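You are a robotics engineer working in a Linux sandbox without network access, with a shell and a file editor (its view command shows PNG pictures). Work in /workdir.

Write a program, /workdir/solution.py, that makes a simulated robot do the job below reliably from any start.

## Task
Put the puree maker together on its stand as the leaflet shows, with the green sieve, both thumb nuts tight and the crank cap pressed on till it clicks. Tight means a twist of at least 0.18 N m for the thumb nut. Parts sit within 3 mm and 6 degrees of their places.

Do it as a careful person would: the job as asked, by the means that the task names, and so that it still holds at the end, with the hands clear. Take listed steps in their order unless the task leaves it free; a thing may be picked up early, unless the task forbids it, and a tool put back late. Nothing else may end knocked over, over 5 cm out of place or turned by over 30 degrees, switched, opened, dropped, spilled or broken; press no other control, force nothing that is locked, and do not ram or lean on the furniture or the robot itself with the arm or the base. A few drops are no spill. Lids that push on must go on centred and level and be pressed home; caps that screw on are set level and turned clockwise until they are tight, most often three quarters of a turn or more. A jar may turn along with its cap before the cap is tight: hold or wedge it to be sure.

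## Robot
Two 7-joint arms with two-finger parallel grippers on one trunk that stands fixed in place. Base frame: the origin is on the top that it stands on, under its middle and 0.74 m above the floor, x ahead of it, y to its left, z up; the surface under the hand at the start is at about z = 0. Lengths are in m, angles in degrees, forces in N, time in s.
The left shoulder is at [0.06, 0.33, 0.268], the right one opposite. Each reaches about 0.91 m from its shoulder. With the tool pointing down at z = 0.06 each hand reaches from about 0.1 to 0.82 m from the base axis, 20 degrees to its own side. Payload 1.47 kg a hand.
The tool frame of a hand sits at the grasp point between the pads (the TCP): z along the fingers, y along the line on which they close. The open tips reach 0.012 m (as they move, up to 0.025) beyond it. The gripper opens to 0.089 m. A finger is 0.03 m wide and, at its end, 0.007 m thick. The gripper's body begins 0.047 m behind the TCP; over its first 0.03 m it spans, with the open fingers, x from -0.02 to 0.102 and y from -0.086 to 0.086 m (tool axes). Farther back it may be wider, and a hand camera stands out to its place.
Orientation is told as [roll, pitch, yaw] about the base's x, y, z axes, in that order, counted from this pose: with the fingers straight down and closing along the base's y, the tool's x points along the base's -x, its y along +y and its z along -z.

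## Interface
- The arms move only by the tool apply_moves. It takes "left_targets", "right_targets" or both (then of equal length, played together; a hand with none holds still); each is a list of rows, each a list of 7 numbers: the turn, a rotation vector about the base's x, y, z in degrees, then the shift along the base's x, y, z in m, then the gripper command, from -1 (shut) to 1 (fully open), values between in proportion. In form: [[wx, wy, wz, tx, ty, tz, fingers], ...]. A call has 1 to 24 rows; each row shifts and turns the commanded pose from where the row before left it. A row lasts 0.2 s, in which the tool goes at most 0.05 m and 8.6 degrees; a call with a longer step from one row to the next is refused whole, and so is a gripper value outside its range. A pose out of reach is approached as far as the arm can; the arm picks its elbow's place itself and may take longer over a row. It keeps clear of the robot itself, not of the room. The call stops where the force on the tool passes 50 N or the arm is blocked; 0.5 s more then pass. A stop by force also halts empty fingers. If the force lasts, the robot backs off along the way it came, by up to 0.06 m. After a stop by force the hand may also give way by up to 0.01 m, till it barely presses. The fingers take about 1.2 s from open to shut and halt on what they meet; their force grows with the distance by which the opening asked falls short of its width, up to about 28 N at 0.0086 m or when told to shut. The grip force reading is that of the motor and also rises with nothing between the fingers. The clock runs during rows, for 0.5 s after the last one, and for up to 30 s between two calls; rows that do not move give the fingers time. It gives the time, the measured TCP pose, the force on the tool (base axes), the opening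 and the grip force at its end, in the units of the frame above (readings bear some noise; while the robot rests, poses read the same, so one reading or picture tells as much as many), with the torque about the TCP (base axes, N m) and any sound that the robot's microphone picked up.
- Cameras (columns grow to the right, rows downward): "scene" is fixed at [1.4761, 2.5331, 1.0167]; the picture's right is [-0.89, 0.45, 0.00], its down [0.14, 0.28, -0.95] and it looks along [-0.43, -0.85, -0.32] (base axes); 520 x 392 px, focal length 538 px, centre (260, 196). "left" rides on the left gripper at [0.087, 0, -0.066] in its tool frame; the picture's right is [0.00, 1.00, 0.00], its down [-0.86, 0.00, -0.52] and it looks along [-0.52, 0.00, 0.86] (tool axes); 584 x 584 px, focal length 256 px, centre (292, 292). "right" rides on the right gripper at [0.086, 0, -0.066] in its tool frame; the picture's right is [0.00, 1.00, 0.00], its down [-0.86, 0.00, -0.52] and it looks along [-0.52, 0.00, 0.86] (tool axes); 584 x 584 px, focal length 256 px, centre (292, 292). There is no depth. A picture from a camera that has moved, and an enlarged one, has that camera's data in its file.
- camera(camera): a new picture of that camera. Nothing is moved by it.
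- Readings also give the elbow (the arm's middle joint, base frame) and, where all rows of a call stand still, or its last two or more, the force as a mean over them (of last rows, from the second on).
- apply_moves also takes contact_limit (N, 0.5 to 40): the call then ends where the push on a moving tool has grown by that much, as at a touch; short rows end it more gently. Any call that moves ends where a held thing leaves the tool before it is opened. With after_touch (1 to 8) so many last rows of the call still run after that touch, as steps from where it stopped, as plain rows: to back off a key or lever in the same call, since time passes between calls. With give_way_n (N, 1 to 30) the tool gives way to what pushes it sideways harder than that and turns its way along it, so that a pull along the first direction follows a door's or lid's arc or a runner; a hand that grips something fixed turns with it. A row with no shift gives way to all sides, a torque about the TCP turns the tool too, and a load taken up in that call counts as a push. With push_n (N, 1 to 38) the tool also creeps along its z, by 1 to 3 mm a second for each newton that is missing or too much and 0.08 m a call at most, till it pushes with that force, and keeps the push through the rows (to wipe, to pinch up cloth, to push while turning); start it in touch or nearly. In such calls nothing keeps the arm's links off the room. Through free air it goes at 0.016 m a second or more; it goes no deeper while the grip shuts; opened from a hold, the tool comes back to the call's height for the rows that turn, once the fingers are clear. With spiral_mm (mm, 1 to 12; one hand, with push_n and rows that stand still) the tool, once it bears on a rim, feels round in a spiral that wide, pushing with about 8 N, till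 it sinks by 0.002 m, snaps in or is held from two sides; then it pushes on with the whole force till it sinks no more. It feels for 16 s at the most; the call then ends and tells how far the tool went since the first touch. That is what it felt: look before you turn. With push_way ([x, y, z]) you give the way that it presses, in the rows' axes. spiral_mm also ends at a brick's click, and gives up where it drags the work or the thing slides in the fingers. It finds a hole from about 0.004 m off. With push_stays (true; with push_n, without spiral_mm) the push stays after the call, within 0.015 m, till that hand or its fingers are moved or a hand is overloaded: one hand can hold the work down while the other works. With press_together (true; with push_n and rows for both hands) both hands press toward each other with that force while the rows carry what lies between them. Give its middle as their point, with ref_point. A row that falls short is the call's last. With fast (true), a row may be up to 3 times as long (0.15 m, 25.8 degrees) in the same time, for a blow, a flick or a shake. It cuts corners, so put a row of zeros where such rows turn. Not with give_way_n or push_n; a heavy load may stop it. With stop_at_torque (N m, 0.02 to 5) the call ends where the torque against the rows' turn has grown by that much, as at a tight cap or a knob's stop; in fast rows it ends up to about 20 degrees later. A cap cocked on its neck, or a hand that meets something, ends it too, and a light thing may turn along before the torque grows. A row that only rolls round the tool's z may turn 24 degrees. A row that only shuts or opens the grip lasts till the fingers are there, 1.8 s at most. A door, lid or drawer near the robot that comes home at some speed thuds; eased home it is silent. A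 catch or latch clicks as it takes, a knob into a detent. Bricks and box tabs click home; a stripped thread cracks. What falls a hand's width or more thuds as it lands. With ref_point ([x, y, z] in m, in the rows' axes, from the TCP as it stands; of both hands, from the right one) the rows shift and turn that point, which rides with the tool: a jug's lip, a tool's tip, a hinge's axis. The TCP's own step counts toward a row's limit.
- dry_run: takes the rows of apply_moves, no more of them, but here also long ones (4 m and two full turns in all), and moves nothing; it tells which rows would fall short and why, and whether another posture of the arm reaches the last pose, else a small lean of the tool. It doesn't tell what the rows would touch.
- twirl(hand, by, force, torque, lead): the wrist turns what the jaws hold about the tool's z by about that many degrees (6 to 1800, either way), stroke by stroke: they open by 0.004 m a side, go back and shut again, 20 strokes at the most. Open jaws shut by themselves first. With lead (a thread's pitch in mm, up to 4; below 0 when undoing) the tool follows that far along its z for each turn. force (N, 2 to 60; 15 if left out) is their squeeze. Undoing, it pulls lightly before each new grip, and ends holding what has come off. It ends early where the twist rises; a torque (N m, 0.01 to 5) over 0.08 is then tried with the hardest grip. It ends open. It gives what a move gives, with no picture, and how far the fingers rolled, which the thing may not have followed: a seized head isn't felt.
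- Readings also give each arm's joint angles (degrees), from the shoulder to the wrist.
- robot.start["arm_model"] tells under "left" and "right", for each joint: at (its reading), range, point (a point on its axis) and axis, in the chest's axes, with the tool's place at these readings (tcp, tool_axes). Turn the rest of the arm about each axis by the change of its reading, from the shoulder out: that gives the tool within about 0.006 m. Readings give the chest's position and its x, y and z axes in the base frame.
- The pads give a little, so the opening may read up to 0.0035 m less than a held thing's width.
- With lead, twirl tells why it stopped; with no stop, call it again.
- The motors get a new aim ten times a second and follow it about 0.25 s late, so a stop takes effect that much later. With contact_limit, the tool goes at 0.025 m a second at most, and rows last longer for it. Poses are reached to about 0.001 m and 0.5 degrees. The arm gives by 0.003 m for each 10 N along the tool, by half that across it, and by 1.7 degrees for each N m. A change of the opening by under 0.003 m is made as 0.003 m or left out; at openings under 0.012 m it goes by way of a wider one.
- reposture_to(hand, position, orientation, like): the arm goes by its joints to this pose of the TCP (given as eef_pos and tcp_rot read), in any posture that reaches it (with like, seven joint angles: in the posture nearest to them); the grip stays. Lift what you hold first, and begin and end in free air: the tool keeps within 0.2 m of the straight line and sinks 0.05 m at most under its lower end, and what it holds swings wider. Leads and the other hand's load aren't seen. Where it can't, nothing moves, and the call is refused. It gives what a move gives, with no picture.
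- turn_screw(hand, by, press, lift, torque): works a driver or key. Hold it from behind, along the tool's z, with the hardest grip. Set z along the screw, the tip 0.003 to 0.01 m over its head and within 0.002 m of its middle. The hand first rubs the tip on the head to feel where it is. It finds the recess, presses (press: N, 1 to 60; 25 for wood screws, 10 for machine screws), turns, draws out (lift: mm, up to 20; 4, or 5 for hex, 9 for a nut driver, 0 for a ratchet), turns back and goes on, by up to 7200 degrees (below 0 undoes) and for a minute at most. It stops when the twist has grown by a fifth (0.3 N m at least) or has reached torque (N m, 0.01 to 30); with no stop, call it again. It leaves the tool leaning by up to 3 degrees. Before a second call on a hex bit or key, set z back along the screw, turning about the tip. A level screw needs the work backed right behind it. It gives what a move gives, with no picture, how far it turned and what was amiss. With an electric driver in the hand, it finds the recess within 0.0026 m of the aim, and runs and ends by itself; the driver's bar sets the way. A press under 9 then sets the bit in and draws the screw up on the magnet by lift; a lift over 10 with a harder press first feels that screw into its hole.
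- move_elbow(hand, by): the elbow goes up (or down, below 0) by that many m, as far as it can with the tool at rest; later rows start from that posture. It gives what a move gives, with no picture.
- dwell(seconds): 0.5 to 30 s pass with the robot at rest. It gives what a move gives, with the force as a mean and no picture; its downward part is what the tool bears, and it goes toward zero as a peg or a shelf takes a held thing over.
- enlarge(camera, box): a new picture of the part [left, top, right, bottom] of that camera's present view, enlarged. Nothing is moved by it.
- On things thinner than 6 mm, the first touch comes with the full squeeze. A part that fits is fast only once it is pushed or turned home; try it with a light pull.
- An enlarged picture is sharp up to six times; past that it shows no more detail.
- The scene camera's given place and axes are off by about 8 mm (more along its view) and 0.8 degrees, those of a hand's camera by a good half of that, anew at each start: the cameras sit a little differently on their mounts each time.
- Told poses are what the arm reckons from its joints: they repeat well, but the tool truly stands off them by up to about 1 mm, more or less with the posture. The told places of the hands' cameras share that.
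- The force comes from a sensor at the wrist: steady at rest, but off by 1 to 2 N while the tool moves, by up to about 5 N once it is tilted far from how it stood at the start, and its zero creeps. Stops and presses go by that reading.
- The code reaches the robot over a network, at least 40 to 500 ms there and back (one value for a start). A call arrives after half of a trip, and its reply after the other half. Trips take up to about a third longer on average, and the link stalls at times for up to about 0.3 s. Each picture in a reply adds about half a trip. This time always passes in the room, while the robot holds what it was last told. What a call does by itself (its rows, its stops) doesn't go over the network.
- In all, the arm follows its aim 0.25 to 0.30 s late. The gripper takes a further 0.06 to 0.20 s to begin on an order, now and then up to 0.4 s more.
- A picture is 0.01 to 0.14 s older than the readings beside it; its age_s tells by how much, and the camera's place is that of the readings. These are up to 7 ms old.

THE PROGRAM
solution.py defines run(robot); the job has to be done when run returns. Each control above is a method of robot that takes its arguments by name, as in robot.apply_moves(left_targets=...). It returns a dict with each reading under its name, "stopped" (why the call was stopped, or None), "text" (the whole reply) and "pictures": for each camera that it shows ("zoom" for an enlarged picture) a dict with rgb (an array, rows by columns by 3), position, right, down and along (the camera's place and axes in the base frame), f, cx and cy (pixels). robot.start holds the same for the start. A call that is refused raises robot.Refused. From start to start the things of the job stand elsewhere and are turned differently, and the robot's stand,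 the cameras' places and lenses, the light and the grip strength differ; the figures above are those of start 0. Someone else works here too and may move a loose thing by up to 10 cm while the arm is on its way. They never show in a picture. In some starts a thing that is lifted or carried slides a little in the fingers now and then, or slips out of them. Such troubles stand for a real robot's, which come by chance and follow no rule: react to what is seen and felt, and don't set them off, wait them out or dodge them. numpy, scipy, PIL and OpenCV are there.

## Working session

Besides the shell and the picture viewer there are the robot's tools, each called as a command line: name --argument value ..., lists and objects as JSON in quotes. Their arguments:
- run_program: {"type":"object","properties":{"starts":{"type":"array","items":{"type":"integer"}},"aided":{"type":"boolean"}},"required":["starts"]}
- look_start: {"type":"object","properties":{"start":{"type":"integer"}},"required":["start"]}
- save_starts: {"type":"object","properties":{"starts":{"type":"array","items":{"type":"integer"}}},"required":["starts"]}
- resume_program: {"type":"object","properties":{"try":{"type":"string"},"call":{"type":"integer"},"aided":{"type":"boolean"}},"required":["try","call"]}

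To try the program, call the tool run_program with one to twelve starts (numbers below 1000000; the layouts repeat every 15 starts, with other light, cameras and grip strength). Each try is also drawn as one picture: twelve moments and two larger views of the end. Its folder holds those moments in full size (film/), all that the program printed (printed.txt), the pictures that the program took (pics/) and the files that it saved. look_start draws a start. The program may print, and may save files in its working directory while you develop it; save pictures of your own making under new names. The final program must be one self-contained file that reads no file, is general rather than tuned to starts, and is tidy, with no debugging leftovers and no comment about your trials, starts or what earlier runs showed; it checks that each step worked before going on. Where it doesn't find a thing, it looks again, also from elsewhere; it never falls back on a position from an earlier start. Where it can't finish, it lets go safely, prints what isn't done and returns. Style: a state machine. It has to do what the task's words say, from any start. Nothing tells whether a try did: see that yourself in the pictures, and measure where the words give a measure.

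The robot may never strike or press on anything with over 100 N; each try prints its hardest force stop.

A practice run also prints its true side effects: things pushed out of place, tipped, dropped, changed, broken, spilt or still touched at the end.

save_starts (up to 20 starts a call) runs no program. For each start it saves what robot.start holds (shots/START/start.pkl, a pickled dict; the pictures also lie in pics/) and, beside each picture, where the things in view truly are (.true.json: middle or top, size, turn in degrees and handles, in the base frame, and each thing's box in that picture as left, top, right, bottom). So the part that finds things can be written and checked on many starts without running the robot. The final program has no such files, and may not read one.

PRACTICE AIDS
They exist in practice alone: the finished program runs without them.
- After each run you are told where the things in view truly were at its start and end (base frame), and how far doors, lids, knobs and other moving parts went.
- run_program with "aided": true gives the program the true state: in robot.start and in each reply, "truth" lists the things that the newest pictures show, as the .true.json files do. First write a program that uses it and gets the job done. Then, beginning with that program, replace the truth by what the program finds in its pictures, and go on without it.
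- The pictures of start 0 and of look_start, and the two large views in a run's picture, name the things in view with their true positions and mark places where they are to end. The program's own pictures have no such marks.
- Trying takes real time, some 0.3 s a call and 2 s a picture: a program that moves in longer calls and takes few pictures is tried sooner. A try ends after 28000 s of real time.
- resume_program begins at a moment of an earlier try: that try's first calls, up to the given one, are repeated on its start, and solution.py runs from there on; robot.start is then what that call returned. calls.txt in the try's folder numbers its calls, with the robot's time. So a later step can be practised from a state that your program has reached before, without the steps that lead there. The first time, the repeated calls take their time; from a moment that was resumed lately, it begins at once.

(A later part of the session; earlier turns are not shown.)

View /workdir/tmp/m0.png

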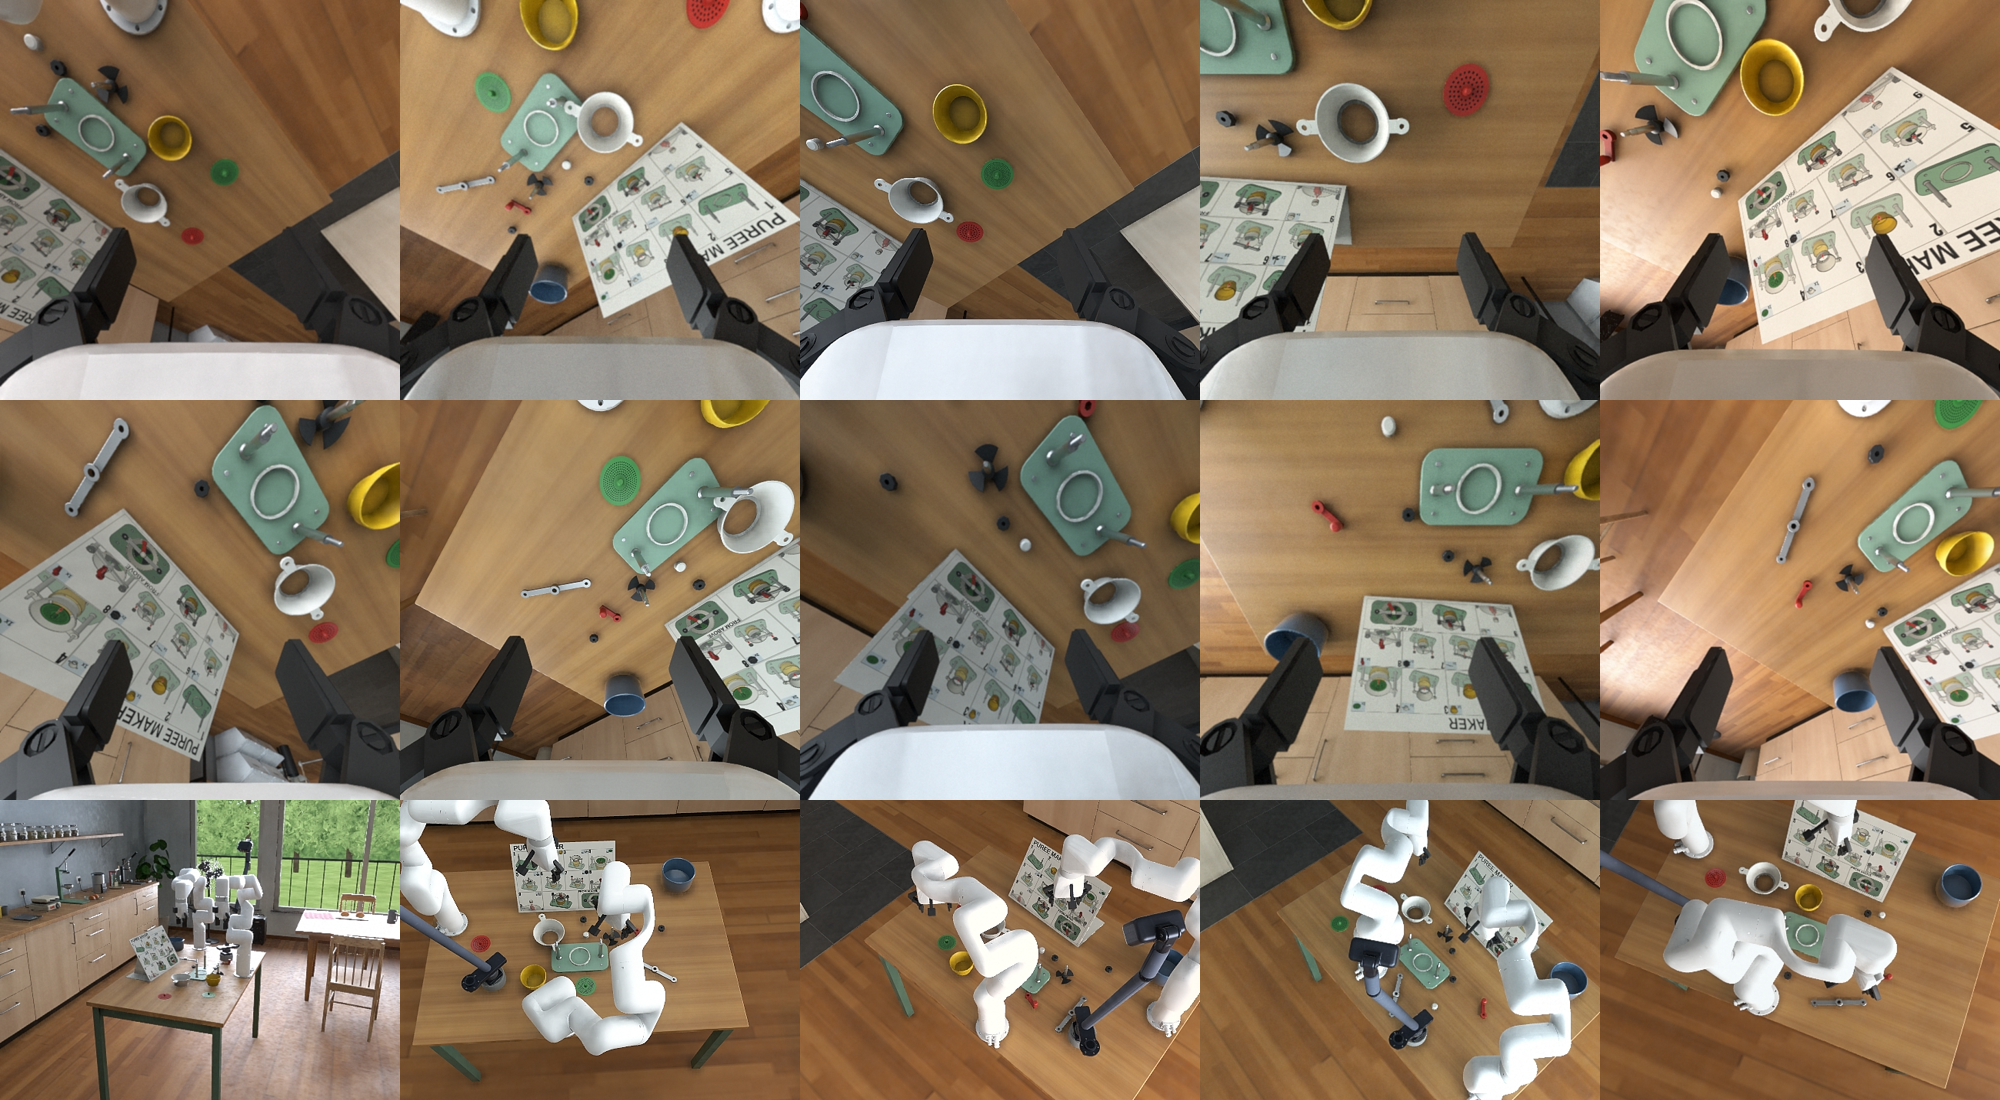

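View /workdir/tmp/m1.png

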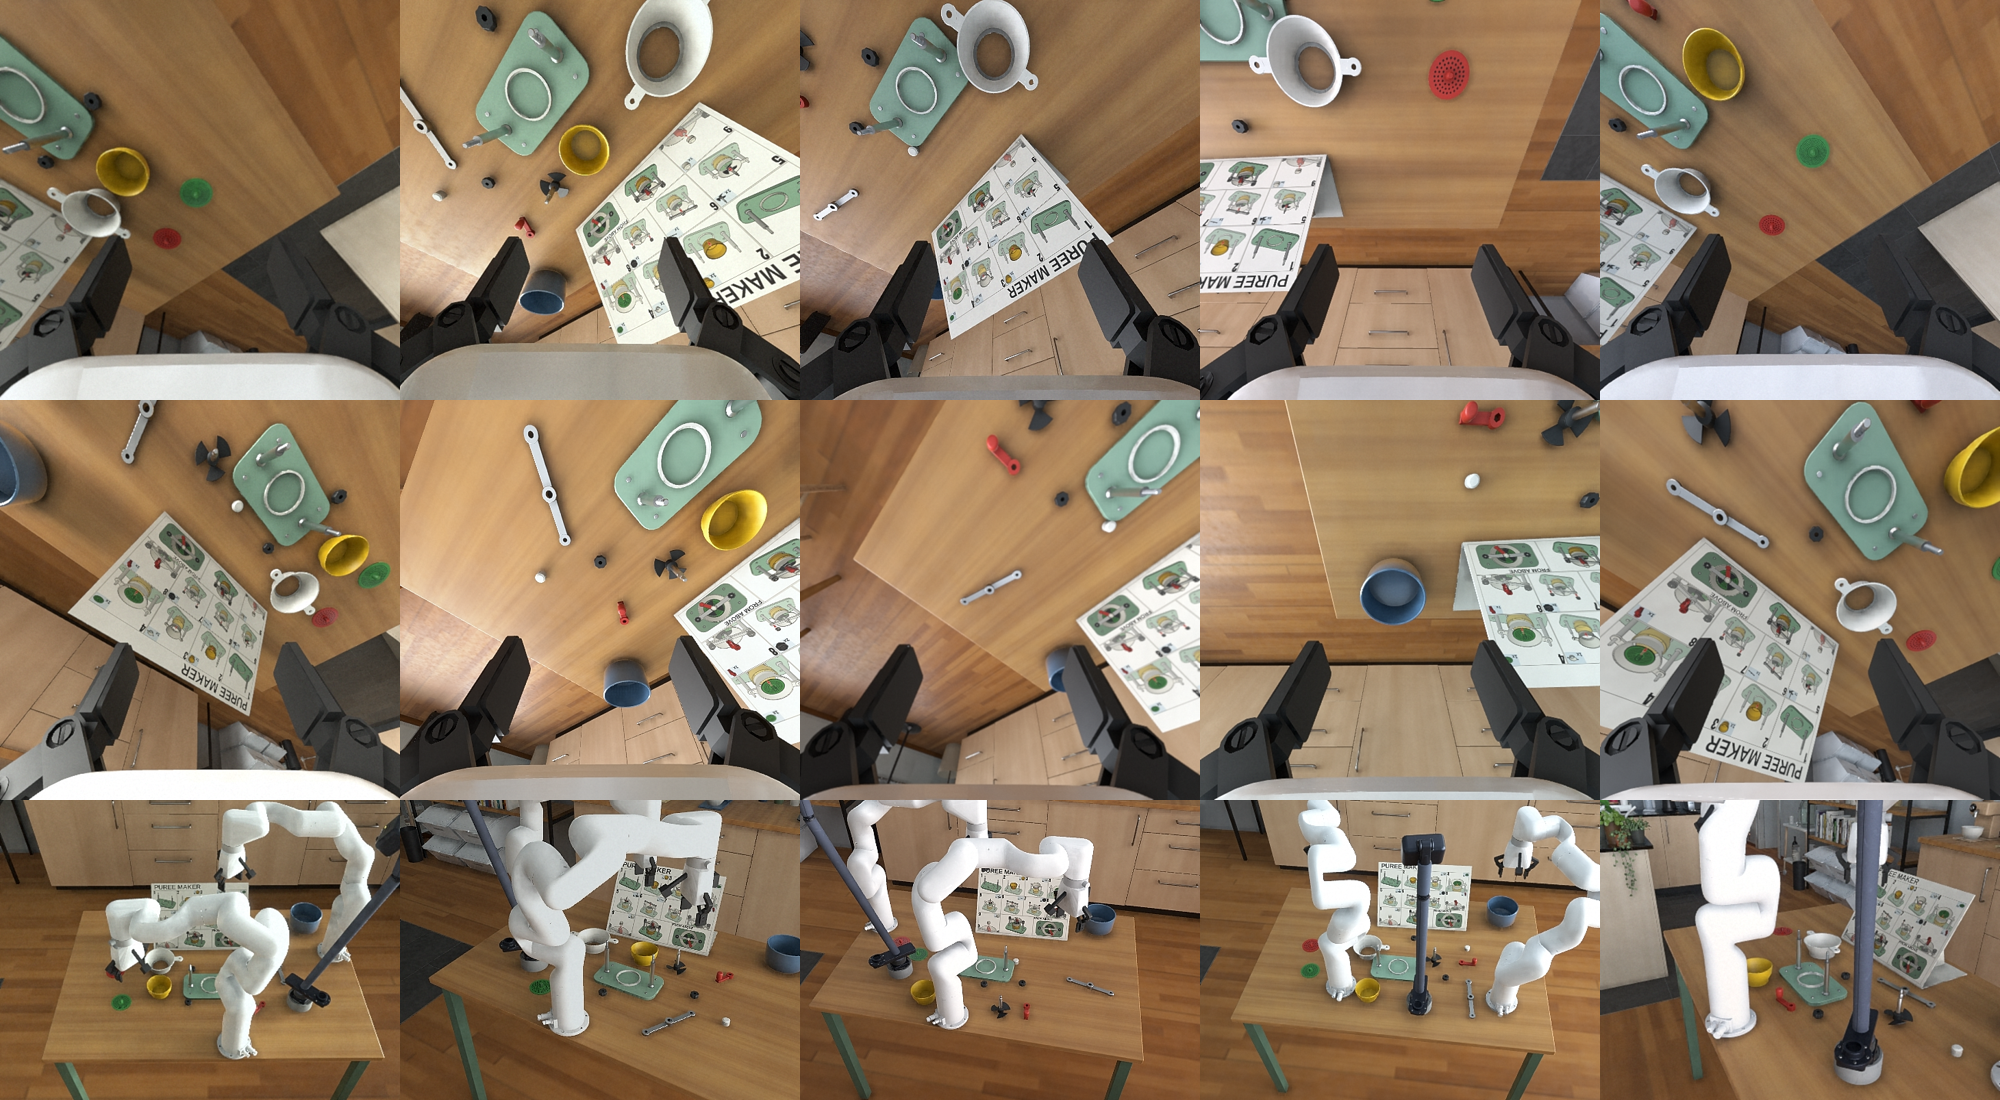

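View /workdir/tmp/m2.png

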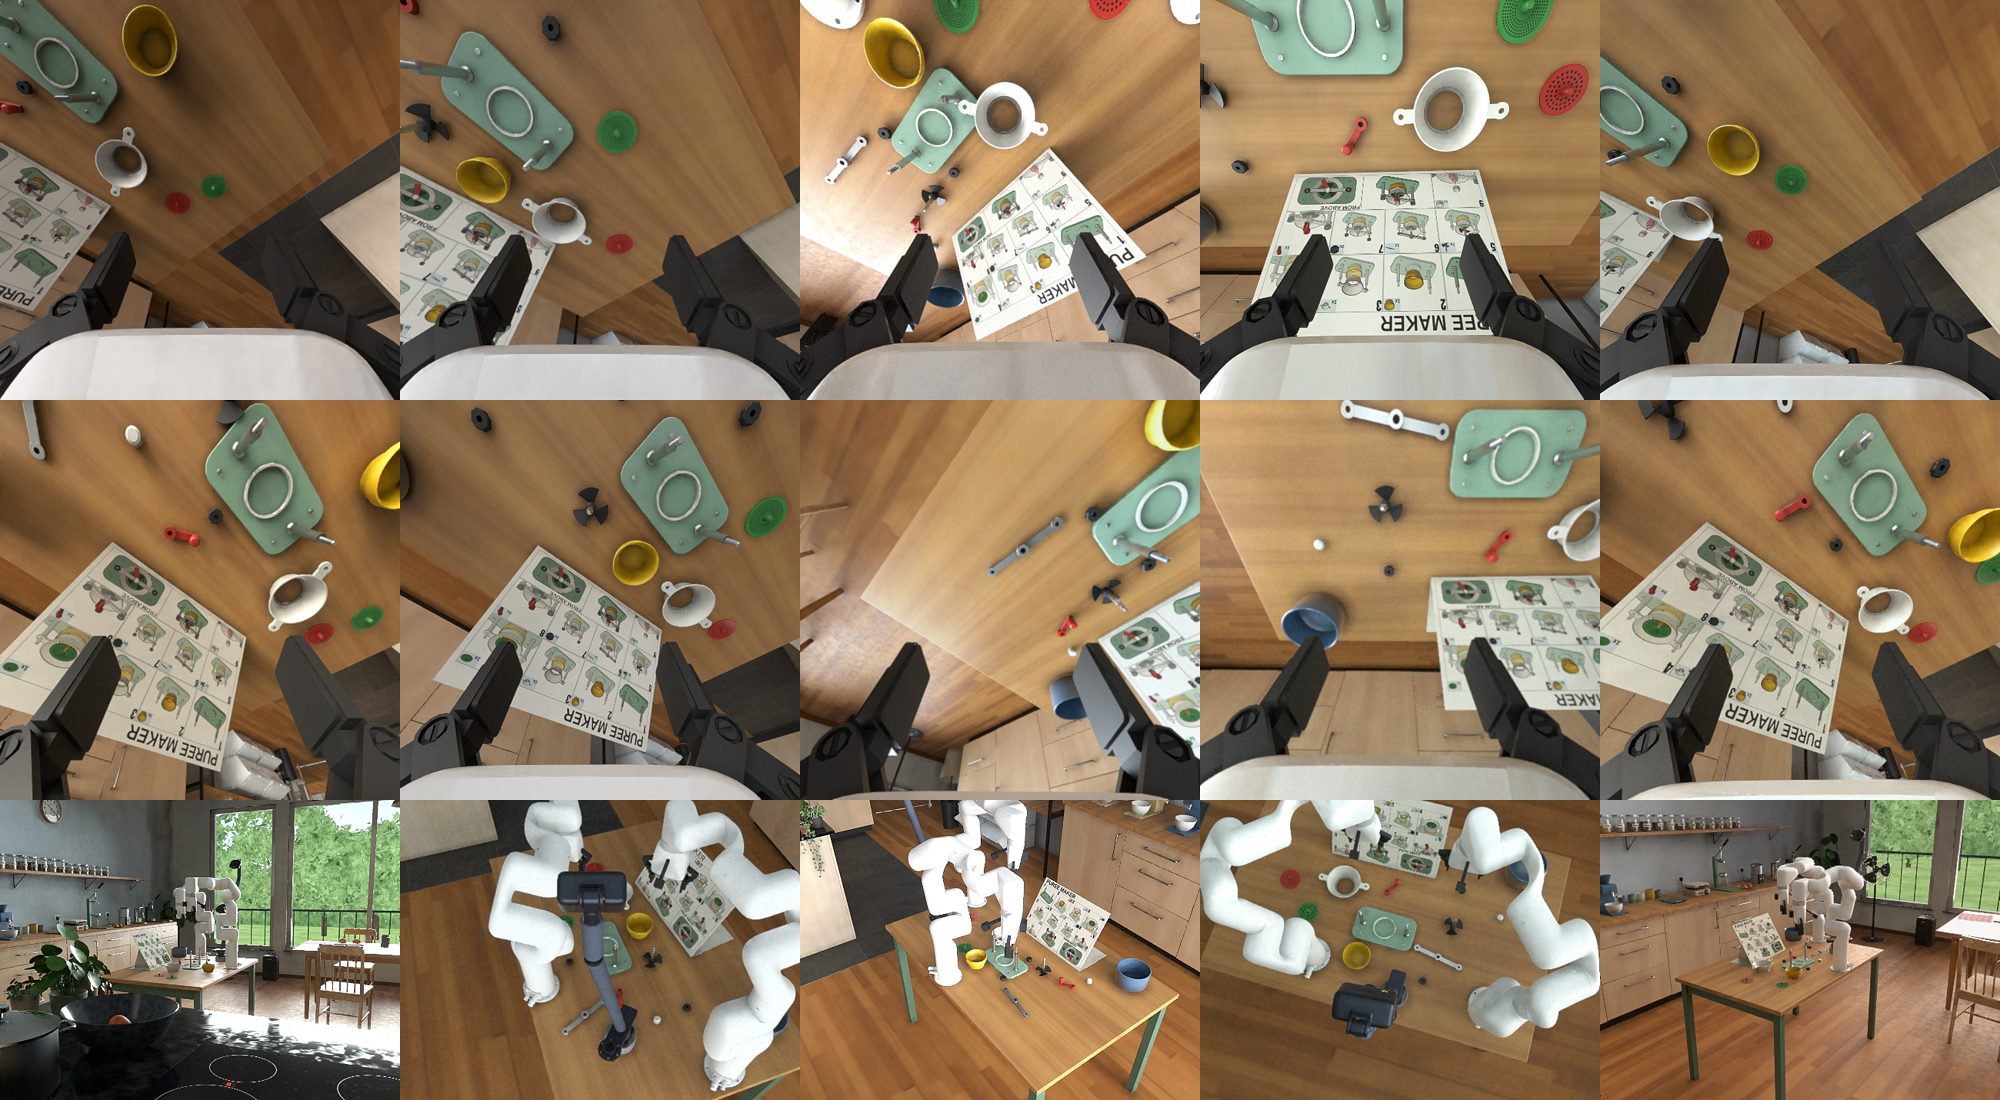

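```bash
cd /workdir; cat > lib0.py <<'E'
import numpy as np, pickle, time
from scipy.spatial.transform import Rotation as Rot
from PIL import Image
R0=np.diag([-1.,1,-1])
def rmat(rpy): return Rot.from_euler('xyz',rpy,degrees=True).as_matrix()@R0
class Bot:
    def __init__(s,robot):
        s.r=robot; s.last=robot.start; s.n=0
        s.grip={h:(1.0 if robot.start[h+'_width']>0.085 else -1) for h in('left','right')}
    def pose(s,h): return np.array(s.last[h+'_eef_pos']),rmat(s.last[h+'_tcp_rot'])
    def rows(s,h,p,R,step=0.04,astep=8):
        p0,R0_=s.pose(h)
        d=np.array(p)-p0; w=np.degrees(Rot.from_matrix(R@R0_.T).as_rotvec())
        n=int(max(1,np.ceil(np.linalg.norm(d)/step),np.ceil(np.linalg.norm(w)/astep)))
        return [list(map(float,[*(w/n),*(d/n),s.grip[h]]))]*n
    def go(s,h,p,rpy=None,R=None,step=0.04,**kw):
        if R is None: R=rmat(rpy) if rpy is not None else s.pose(h)[1]
        rows=s.rows(h,p,R,step)
        for i in range(0,len(rows),24):
            s.last=s.r.apply_moves(**{h+'_targets':rows[i:i+24]},**kw)
            if s.last['stopped']: print('STOP',s.last['stopped']); break
        print(h,'at',s.last[h+'_eef_pos'],s.last[h+'_tcp_rot'],s.last[h+'_contact_force'],s.last[h+'_joint angles'],list(s.last.get('pictures',{})))
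        return s.last
    def save(s,name,pic):
        pickle.dump((pic,{k:v for k,v in s.last.items() if k!='pictures'}),open(name+'.pkl','wb')); Image.fromarray(pic['rgb']).save(name+'.png')
    def cam(s,h,name):
        r=s.r.camera(camera=h); s.save(name,r['pictures'][h]); return r['pictures'][h]
    def zoom(s,h,box,name):
        r=s.r.enlarge(camera=h,box=[int(b) for b in box]); s.save(name,r['pictures']['zoom']); return r['pictures']['zoom']
def proj(pic,P):
    d=np.array(P)-pic['position']; z=d@pic['along']
    return np.stack([pic['cx']+pic['f']*(d@pic['right'])/z,pic['cy']+pic['f']*(d@pic['down'])/z],-1)
E
cat lib0.py > solution.py; cat >> solution.py <<'E'
def run(robot):
    b=Bot(robot)
    print([m for m in dir(robot) if not m.startswith('_')])
    r=b.go('left',[0.33,0.19,0.33],[0,-15,0])
    print(r['text']); print(r.keys())
    p=b.cam('left','a')
    z=b.zoom('left',[100,100,484,484],'z0')
    print({k:(v if k!='rgb' else v.shape) for k,v in z.items()})
    r=b.go('left',[0.36,0.19,0.25],[0,-45,0])
    p=b.cam('left','b')
    for i,(u,v) in enumerate([(u,v) for v in (60,200,340) for u in (70,215,360)]):
        b.zoom('left',[u,v,u+160,v+160],f'zz{i}')
E
```

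```text
(no output)
```

run_program --starts '[13]' --aided true

```text
start 13: the program ran to its end; ended at 10 s after 14 calls; force stops 0; side effects: none; picture: runs/002_start13/film.png
truly, at the start (base frame, m): puree bowl middle [0.093, 0.167, 0.026], turned 174.0 degrees; puree hopper middle [0.353, 0.301, 0.025], turned -87.0 degrees; fine sieve middle [0.213, 0.404, 0.009], turned 91.0 degrees; puree paddle middle [0.312, -0.139, 0.044], turned 149.0 degrees; bridge bar middle [0.179, -0.118, 0.008], turned 80.0 degrees; puree crank middle [0.396, 0.124, 0.02], turned -33.0 degrees; thumb nut middle [0.077, -0.087, 0.009], turned -70.0 degrees; thumb nut middle [0.46, -0.139, 0.009], turned -78.0 degrees; crank cap middle [0.394, -0.303, 0.01], turned 91.0 degrees; leaflet middle [0.572, 0.185, 0.133], turned -89.0 degrees; coarse sieve middle [0.32, 0.515, 0.009], turned -90.0 degrees
truly, at the end (base frame, m): puree bowl middle [0.093, 0.167, 0.026], turned 174.0 degrees; puree hopper middle [0.353, 0.301, 0.025], turned -87.0 degrees; fine sieve middle [0.213, 0.404, 0.009], turned 91.0 degrees; puree paddle middle [0.312, -0.139, 0.044], turned 149.0 degrees; bridge bar middle [0.179, -0.118, 0.008], turned 80.0 degrees; puree crank middle [0.396, 0.124, 0.02], turned -33.0 degrees; thumb nut middle [0.077, -0.087, 0.009], turned -70.0 degrees; thumb nut middle [0.46, -0.139, 0.009], turned -78.0 degrees; crank cap middle [0.394, -0.303, 0.01], turned 91.0 degrees; leaflet middle [0.572, 0.185, 0.133], turned -89.0 degrees; coarse sieve middle [0.32, 0.515, 0.009], turned -90.0 degrees
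['Refused', 'start']
left at [0.3293, 0.1906, 0.3303] [0.0, -15.0, 0.2] [1.0, -0.1, 0.1] [74.3, -52.8, -25.1, 139.5, -32.6, 82.7, -120.7] []
t: 1.4
left_eef_pos: [0.3293, 0.1906, 0.3303]
left_tcp_rot: [0.0, -15.0, 0.2]
left_contact_force: [1.0, -0.1, 0.1]
left_ft_torque: [0.02, 0.14, 0.0]
left_width: 0.0889
left_finger_force: 0.1
left_joint angles: [74.3, -52.8, -25.1, 139.5, -32.6, 82.7, -120.7]
left_elbow: [0.026, 0.5329, 0.4831]
right_eef_pos: [0.3752, -0.1096, 0.372]
right_tcp_rot: [0.0, 0.0, 0.1]
right_contact_force: [0.0, 0.0, 0.0]
right_ft_torque: [-0.01, 0.0, 0.0]
right_width: 0.0889
right_finger_force: 0.1
right_joint angles: [56.0, -18.5, -17.1, 111.1, -5.3, 86.6, -140.0]
right_elbow: [0.0468, -0.3763, 0.5619]
left joints allow a turn about the tool's z of: [100.0, -360.0]
chest position: [-0.0, 0.0, 0.2678]
chest axes: [[1.0, 0.0001, 0.0], [-0.0001, 1.0, 0.0], [0.0, 0.0, 1.0]]
dict_keys(['stopped', 'text', 't', 'left_eef_pos', 'left_tcp_rot', 'left_contact_force', 'left_ft_torque', 'left_width', 'left_finger_force', 'left_joint angles', 'left_elbow', 'right_eef_pos', 'right_tcp_rot', 'right_contact_force', 'right_ft_torque', 'right_width', 'right_finger_force', 'right_joint angles', 'right_elbow', "left joints allow a turn about the tool's z of", 'chest position', 'chest axes', 'truth', 'pictures'])
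{'position': array([0.2288, 0.1899, 0.3712]), 'right': array([-0.0031,  1.    ,  0.0017]), 'down': array([0.6915, 0.0009, 0.7224]), 'along': array([ 0.7224,  0.0034, -0.6915]), 'f': 389.8, 'cx': 292.0, 'cy': 292.0, 'age_s': 0.024, 'rgb': (584, 584, 3)}
left at [0.3608, 0.1895, 0.2503] [0.4, -44.7, -0.3] [-0.1, -0.4, -0.2] [62.5, -60.7, -21.8, 168.1, -66.8, 54.9, -100.1] []
```

```bash
cd /workdir; ls -R runs/002_start13 | head -60; cat runs/002_start13/calls.txt
```

```text
runs/002_start13:
a.pkl
a.png
b.pkl
b.png
calls.txt
film
film.png
pics
printed.txt
solution.py
z0.pkl
z0.png
zz0.pkl
zz0.png
zz1.pkl
zz1.png
zz2.pkl
zz2.png
zz3.pkl
zz3.png
zz4.pkl
zz4.png
zz5.pkl
zz5.png
zz6.pkl
zz6.png
zz7.pkl
zz7.png
zz8.pkl
zz8.png

runs/002_start13/film:
00_0s.png
01_0s.png
02_0s.png
03_6s.png
04_6s.png
05_6s.png
06_6s.png
07_6s.png
08_6s.png
09_10s.png
10_10s.png
11_10s.png

runs/002_start13/pics:
000_left.json
000_left.png
000_right.json
000_right.png
000_scene.json
000_scene.png
002_left.json
002_left.png
003_zoom.json
003_zoom.png
005_left.json
005_left.png
006_zoom.json
1 1.4 s apply_moves
2 1.6 s camera
3 2.2 s enlarge
4 4.1 s apply_moves
5 4.3 s camera
6 4.9 s enlarge
7 5.5 s enlarge
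8 6.0 s enlarge
9 6.6 s enlarge
10 7.2 s enlarge
11 7.7 s enlarge
12 8.3 s enlarge
13 8.9 s enlarge
14 9.4 s enlarge
```

View /workdir/runs/002_start13/film.png

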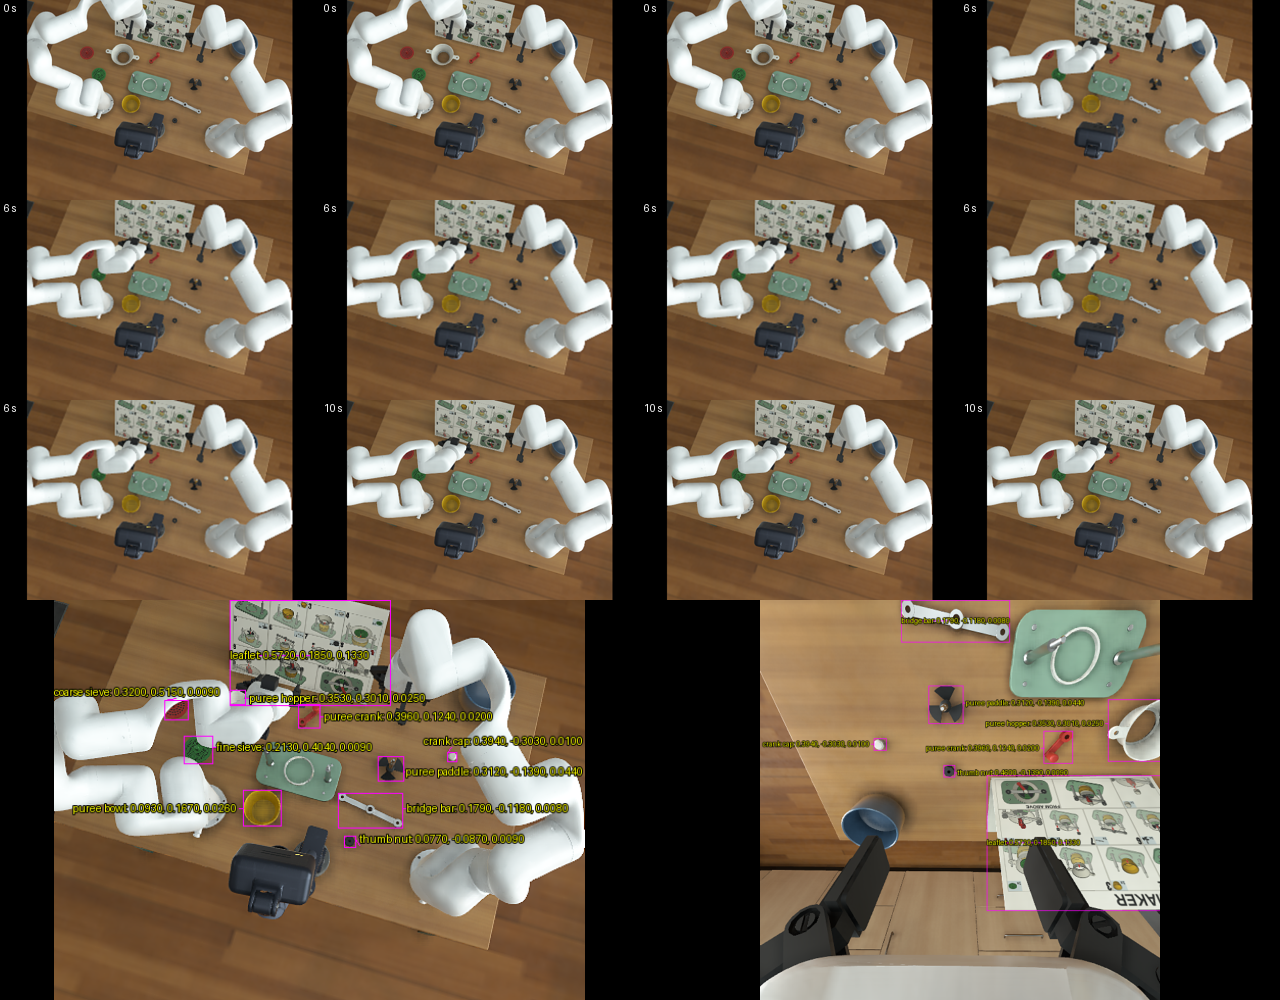

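```bash
cd /workdir; python3 -c "
from PIL import Image
d='runs/002_start13/'
W=Image.new('RGB',(584*3,584*3))
for i in range(9):
    W.paste(Image.open(d+f'zz{i}.png'),((i%3)*584,(i//3)*584))
W.rotate(180).save('tmp/leaf.png')
"
```

```text
(no output)
```

View /workdir/tmp/leaf.png

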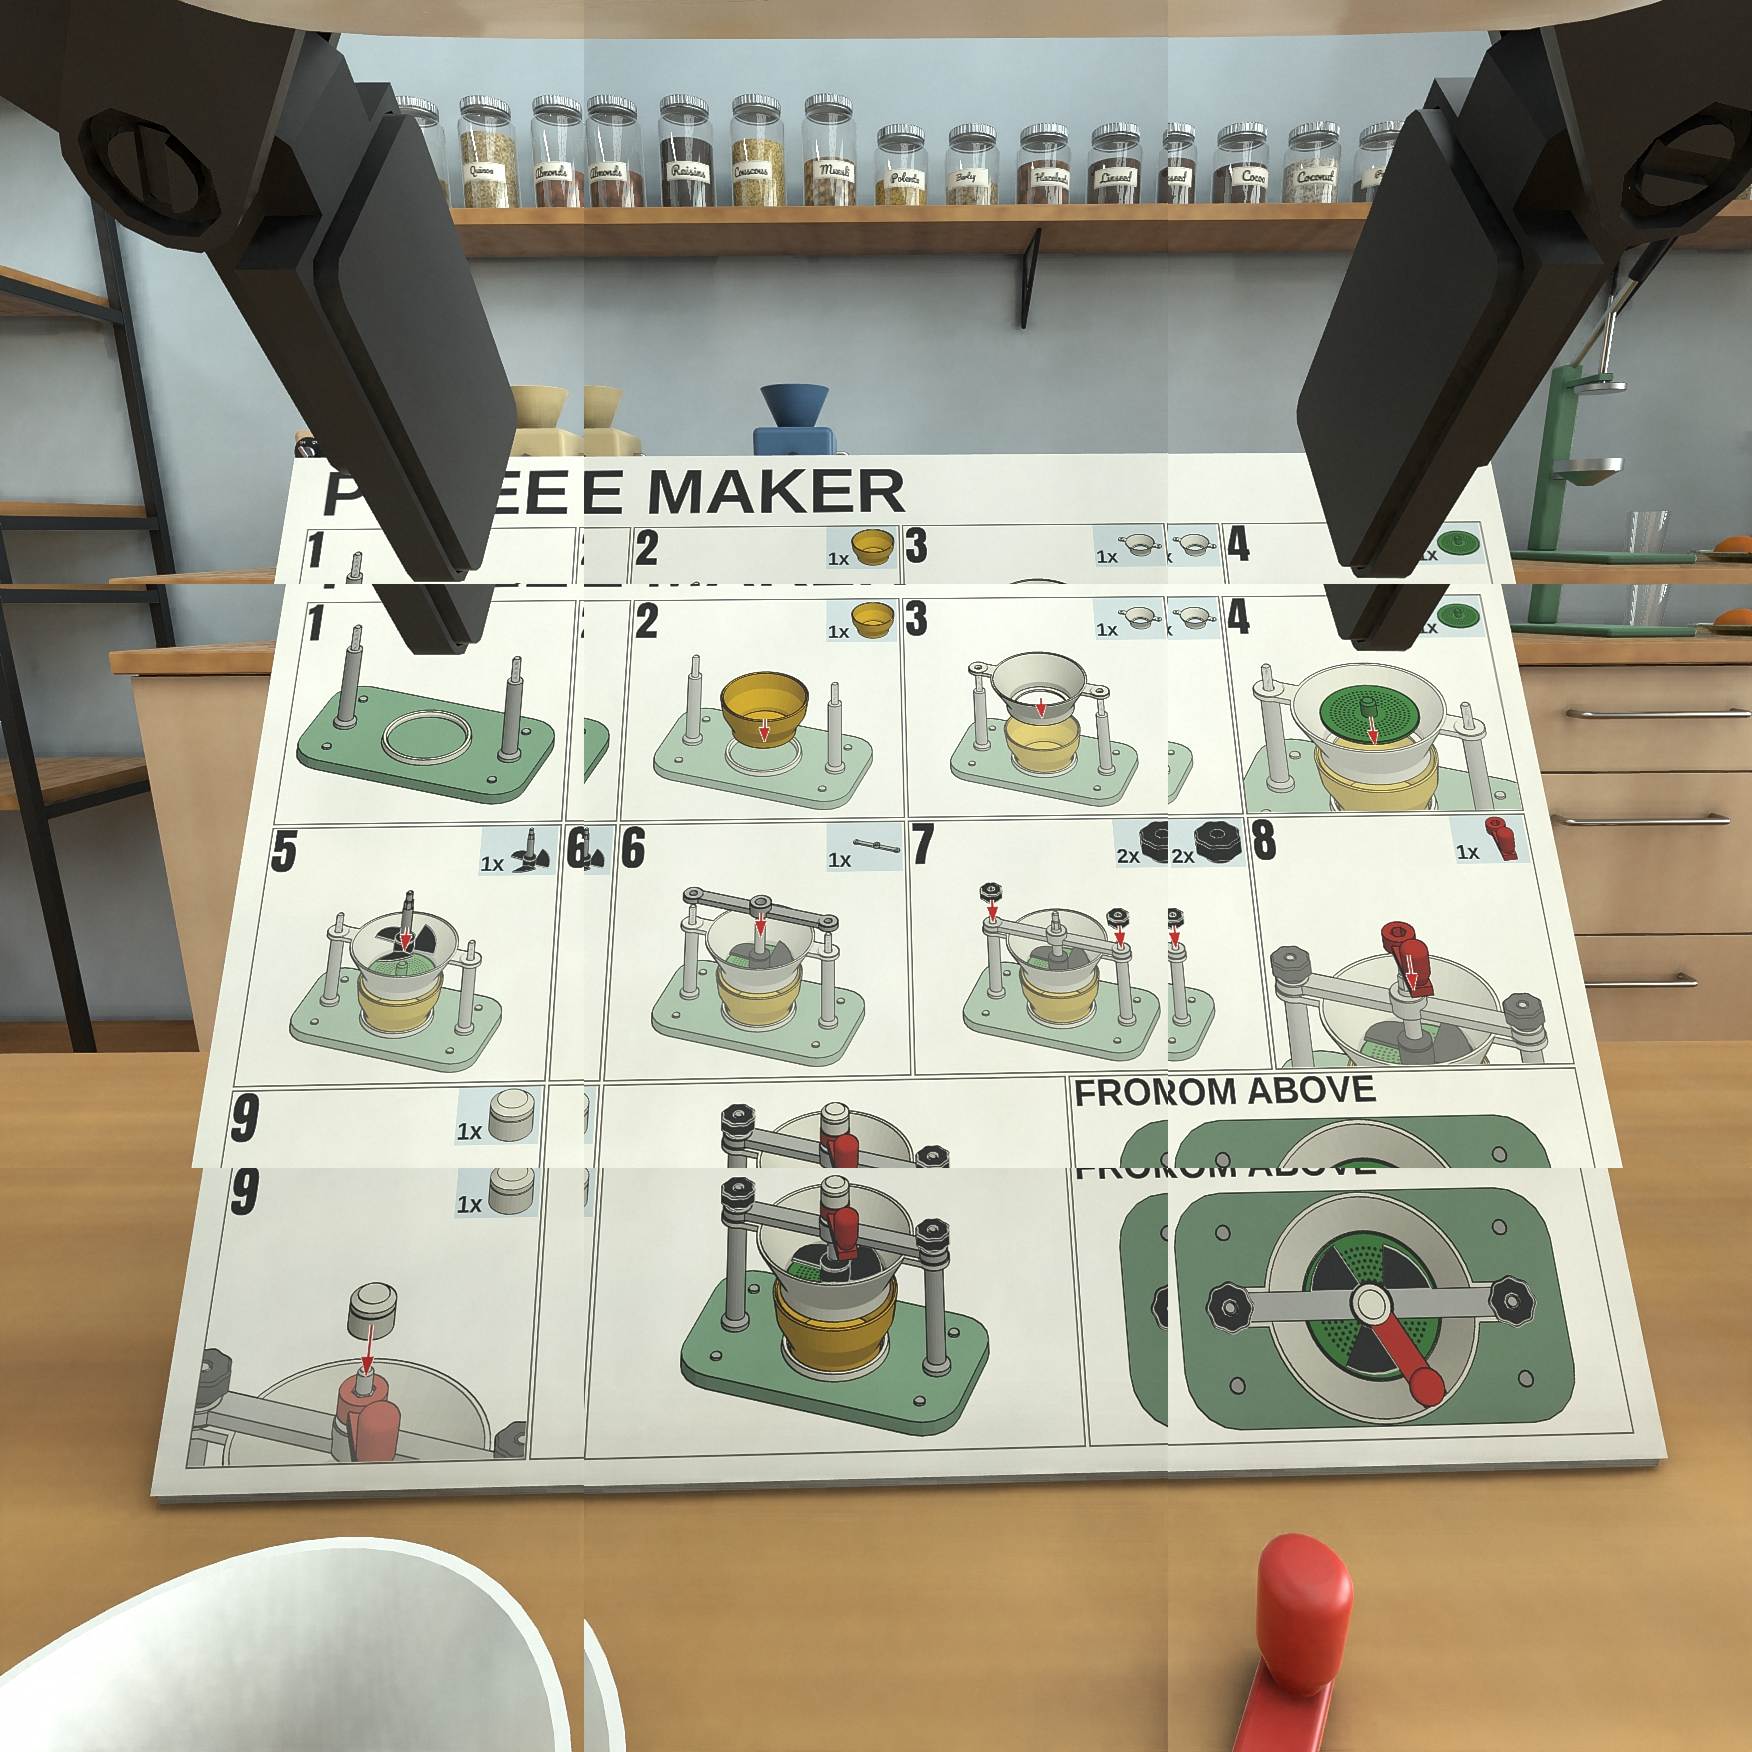

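```bash
cd /workdir; cat runs/002_start13/pics/006_zoom.json; echo; cat runs/002_start13/pics/005_left.json; echo; cat >> lib0.py <<'E'
def backproj(pic,uv,z):
    uv=np.atleast_2d(np.array(uv,float))
    d=pic['along']+np.outer((uv[:,0]-pic['cx'])/pic['f'],pic['right'])+np.outer((uv[:,1]-pic['cy'])/pic['f'],pic['down'])
    return pic['position']+d*((z-pic['position'][2])/d[:,2])[:,None]
def zoom_at(b,h,pic,P,size,name):
    uv=proj(pic,P); dist=(np.array(P)-pic['position'])@pic['along']
    hw=max(49,pic['f']*size/2/dist)
    u=np.clip(uv[0],hw,584-hw); v=np.clip(uv[1],hw,584-hw)
    return b.zoom(h,[u-hw,v-hw,u+hw,v+hw],name)
E
python3 - <<'E'
exec(open('/workdir/lib0.py').read())
pic,_=pickle.load(open('/workdir/runs/002_start13/a.pkl','rb'))
st=pickle.load(open('/workdir/shots/13/start.pkl','rb'))
print(backproj(st['pictures']['right'],[[460,78]],0.012))
E
cat lib0.py > solution.py; cat >> solution.py <<'E'
def run(robot):
    b=Bot(robot)
    def look(h,name,P,size,yaw=0,z=0.17,back=0.0,pitch=0):
        R=rmat([0,pitch,yaw]); c=np.array([np.cos(np.radians(yaw)),np.sin(np.radians(yaw)),0])
        cam=np.array([P[0],P[1],z])-back*c
        p=cam-R@np.array([0.087,0,-0.066])
        b.go(h,p,R=R)
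        pic=b.cam(h,name+'_w'); zoom_at(b,h,pic,P,size,name)
        return pic
    b.go('left',[0.3,0.42,0.33],[0,0,0])
    look('right','stand_top',[0.235,0.085,0.0],0.3,z=0.36)
    look('right','crank_top',[0.396,0.124,0.02],0.1,z=0.26,yaw=-90+30)
    b.go('right',[0.33,-0.1,0.25],[0,0,0])
    look('right','paddle_top',[0.312,-0.139,0.05],0.1,z=0.22)
    look('right','paddle_s',[0.312,-0.139,0.05],0.12,z=0.17,back=0.14)
    look('right','nut_s',[0.46,-0.139,0.009],0.05,z=0.2,back=0.2)
    look('right','bar_top',[0.179,-0.118,0.008],0.22,z=0.22)
    look('right','bar_top2',[0.179,-0.118,0.008],0.05,z=0.16)
    b.go('right',[0.33,-0.2,0.25],[0,0,0])
    look('right','cap_top',[0.394,-0.303,0.01],0.05,z=0.14)
    look('right','cap_s',[0.394,-0.303,0.01],0.05,z=0.11,back=0.12)
    b.go('right',[0.33,-0.2,0.25],[0,0,0])
    look('right','nut_top',[0.46,-0.139,0.009],0.05,z=0.15,yaw=-90)
    b.go('right',[0.33,-0.2,0.25],[0,0,0])
    b.go('right',[0.26,-0.16,0.23],[0,0,90])
    pic=look('right','stand_s',[0.235,0.085,0.06],0.25,z=0.24,back=0.25,yaw=90)
    zoom_at(b,'right',pic,[0.235,0.0,0.12],0.05,'post_s')
    b.go('right',[0.33,-0.3,0.3],[0,0,0])
    look('left','hop_top',[0.353,0.301,0.03],0.22,z=0.33)
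    look('left','hop_s',[0.353,0.301,0.03],0.22,z=0.2,back=0.16)
    look('left','sieve_top',[0.213,0.404,0.009],0.1,z=0.2)
    look('left','sieve_s',[0.213,0.404,0.009],0.1,z=0.16,back=0.12,yaw=-45)
E
```

```text
{"position": [0.2527, 0.1896, 0.2358], "right": [0.0031, 1.0, 0.0042], "down": [0.242, -0.0049, 0.9703], "along": [0.9703, -0.002, -0.242], "f": 935.4, "cx": 810.3, "cy": 846.8, "age_s": 0.043}
{"position": [0.2528, 0.1896, 0.2358], "right": [0.0022, 1.0, 0.0048], "down": [0.2421, -0.0052, 0.9703], "along": [0.9703, -0.001, -0.2422], "f": 256.3, "cx": 292.0, "cy": 292.0, "age_s": 0.053}
[[0.22380615 0.107038   0.012     ]]
```

run_program --starts '[13]'

```text
start 13: the program ran to its end; ended at 63 s after 53 calls; force stops 0; side effects: none; picture: runs/003_start13/film.png
truly, at the start (base frame, m): puree bowl middle [0.093, 0.167, 0.026], turned 174.0 degrees; puree hopper middle [0.353, 0.301, 0.025], turned -87.0 degrees; fine sieve middle [0.213, 0.404, 0.009], turned 91.0 degrees; puree paddle middle [0.312, -0.139, 0.044], turned 149.0 degrees; bridge bar middle [0.179, -0.118, 0.008], turned 80.0 degrees; puree crank middle [0.396, 0.124, 0.02], turned -33.0 degrees; thumb nut middle [0.077, -0.087, 0.009], turned -70.0 degrees; thumb nut middle [0.46, -0.139, 0.009], turned -78.0 degrees; crank cap middle [0.394, -0.303, 0.01], turned 91.0 degrees; leaflet middle [0.572, 0.185, 0.133], turned -89.0 degrees; coarse sieve middle [0.32, 0.515, 0.009], turned -90.0 degrees
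truly, at the end (base frame, m): puree bowl middle [0.093, 0.167, 0.026], turned 174.0 degrees; puree hopper middle [0.353, 0.301, 0.025], turned -87.0 degrees; fine sieve middle [0.213, 0.404, 0.009], turned 91.0 degrees; puree paddle middle [0.312, -0.139, 0.044], turned 149.0 degrees; bridge bar middle [0.179, -0.118, 0.008], turned 80.0 degrees; puree crank middle [0.396, 0.124, 0.02], turned -33.0 degrees; thumb nut middle [0.077, -0.087, 0.009], turned -70.0 degrees; thumb nut middle [0.46, -0.139, 0.009], turned -78.0 degrees; crank cap middle [0.394, -0.303, 0.01], turned 91.0 degrees; coarse sieve middle [0.32, 0.515, 0.009], turned -90.0 degrees; stoneware crock middle [0.6, -0.345, 0.043], turned -90.0 degrees; leaflet middle [0.572, 0.185, 0.133], turned -89.0 degrees
0.3218, 0.0857, 0.2949] [-0.1, 0.0, 0.0] [0.0, -0.2, 0.2] [62.9, 2.4, -5.2, 103.1, 0.2, 74.6, -122.4] []
right at [0.4402, 0.0484, 0.193] [0.1, 0.2, -59.9] [-0.2, 0.0, 0.0] [55.7, 14.5, -12.0, 104.9, 3.7, 60.7, -77.8] []
right at [0.3291, -0.101, 0.2498] [0.1, -0.3, -0.3] [0.1, 0.1, -0.1] [59.4, -24.8, -16.6, 136.4, -7.6, 67.4, -132.4] []
right at [0.3989, -0.1394, 0.1535] [-0.1, 0.1, 0.0] [-0.5, -0.2, -0.1] [56.3, -10.5, -26.5, 140.1, -6.2, 49.7, -145.7] []
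right at [0.2592, -0.1386, 0.1047] [-0.1, -0.3, 0.0] [-0.2, -0.3, 0.1] [57.2, -28.1, -14.8, 164.9, -10.6, 42.8, -128.2] []
right at [0.3474, -0.1384, 0.1345] [0.0, 0.5, 0.0] [-0.4, 0.5, 0.2] [55.9, -17.0, -22.5, 149.7, -8.5, 46.8, -139.8] []
right at [0.2657, -0.1183, 0.1532] [0.1, -0.2, 0.0] [-0.2, 0.1, 0.0] [58.4, -30.5, -12.6, 157.5, -8.2, 52.4, -127.5] []
right at [0.2667, -0.1175, 0.0948] [0.0, 0.0, 0.0] [0.0, 0.1, 0.1] [58.8, -21.2, -14.2, 161.9, -8.1, 38.9, -128.3] []
right at [0.3295, -0.2004, 0.2498] [0.1, -0.1, 0.2] [-0.1, 0.0, 0.1] [51.9, -38.1, -21.5, 144.3, -13.6, 72.2, -141.2] []
right at [0.4809, -0.303, 0.0743] [-0.1, 0.0, -0.1] [0.1, -0.1, 0.1] [-2.6, 6.1, 6.3, 138.3, -1.3, 35.7, -175.2] []
right at [0.3601, -0.3034, 0.0431] [-0.1, -0.1, -0.1] [-0.4, -0.1, -0.3] [8.9, -8.7, -4.1, 163.2, -1.8, 25.3, -173.5] []
right at [0.3305, -0.1998, 0.2509] [0.1, -0.2, 0.2] [-0.2, -0.4, 0.0] [17.3, -35.3, 6.9, 144.4, 4.3, 70.6, -158.7] []
right at [0.4613, -0.2268, 0.0832] [-0.3, 0.5, -90.1] [0.1, -0.1, 0.2] [0.6, 3.7, 13.6, 139.4, -0.5, 37.1, -75.3] []
right at [0.329, -0.2008, 0.2507] [0.3, 0.0, -0.1] [-0.1, 0.0, 0.1] [16.9, -35.7, 7.1, 144.6, 4.7, 70.8, -158.8] []
right at [0.2598, -0.1591, 0.2295] [0.1, -0.1, 90.2] [-0.4, -0.2, -0.2] [119.6, -82.1, -48.0, 146.9, -49.3, 104.2, -175.4] []
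right at [0.2352, -0.078, 0.174] [0.0, 0.2, 90.1] [-0.1, -0.1, 0.0] [135.5, -77.1, -61.3, 146.9, -58.9, 94.1, -163.3] []
right at [0.3297, -0.3007, 0.3004] [0.2, -0.2, -0.3] [-0.2, 0.1, 0.2] [91.3, -76.9, -41.5, 135.0, -43.7, 110.6, -118.5] []
left at [0.44, 0.3007, 0.2643] [0.2, 0.2, 0.0] [0.3, -0.3, -0.4] [82.9, -46.3, -59.2, 126.4, -38.7, 83.8, -141.2] []
left at [0.2799, 0.3011, 0.1346] [0.0, -0.2, 0.1] [0.4, 0.3, -0.4] [56.9, -69.5, -49.9, 167.5, -47.3, 77.6, -132.7] []
left at [0.2999, 0.4048, 0.1335] [-0.2, 0.0, 0.1] [0.5, 0.6, 0.3] [46.0, -73.7, -59.8, 161.2, -56.4, 83.5, -150.2] []
left at [0.2315, 0.4179, 0.1095] [-0.1, -0.3, -28.3] [0.8, 0.2, -0.5] [42.3, -116.3, -63.8, 170.3, -68.5, 120.0, -176.1] []
```

```bash
cd /workdir; cat > mont.py <<'E'
import sys
from PIL import Image, ImageDraw
out=sys.argv[1]; n=int(sys.argv[2]); S=int(sys.argv[3]); fs=sys.argv[4:]
W=Image.new('RGB',(S*n,S*((len(fs)+n-1)//n)))
for i,f in enumerate(fs):
    im=Image.open(f).convert('RGB'); im.thumbnail((S,S)) if max(im.size)>S else None
    if max(im.size)<S: im=im.resize((S,int(S*im.size[1]/im.size[0])))
    ImageDraw.Draw(im).text((3,3),f.split('/')[-1],fill=(255,0,255))
    W.paste(im,((i%n)*S,(i//n)*S))
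W.save(out)
E
cd runs/003_start13; python3 ../../mont.py ../../tmp/a.png 3 584 stand_top.png stand_s.png post_s.png crank_top.png paddle_top.png paddle_s.png nut_s.png nut_top.png cap_s.png;  python3 ../../mont.py ../../tmp/b.png 3 584 bar_top.png bar_top2.png cap_top.png hop_top.png hop_s.png sieve_top.png sieve_s.png cap_s_w.png stand_s_w.png
```

```text
(no output)
```

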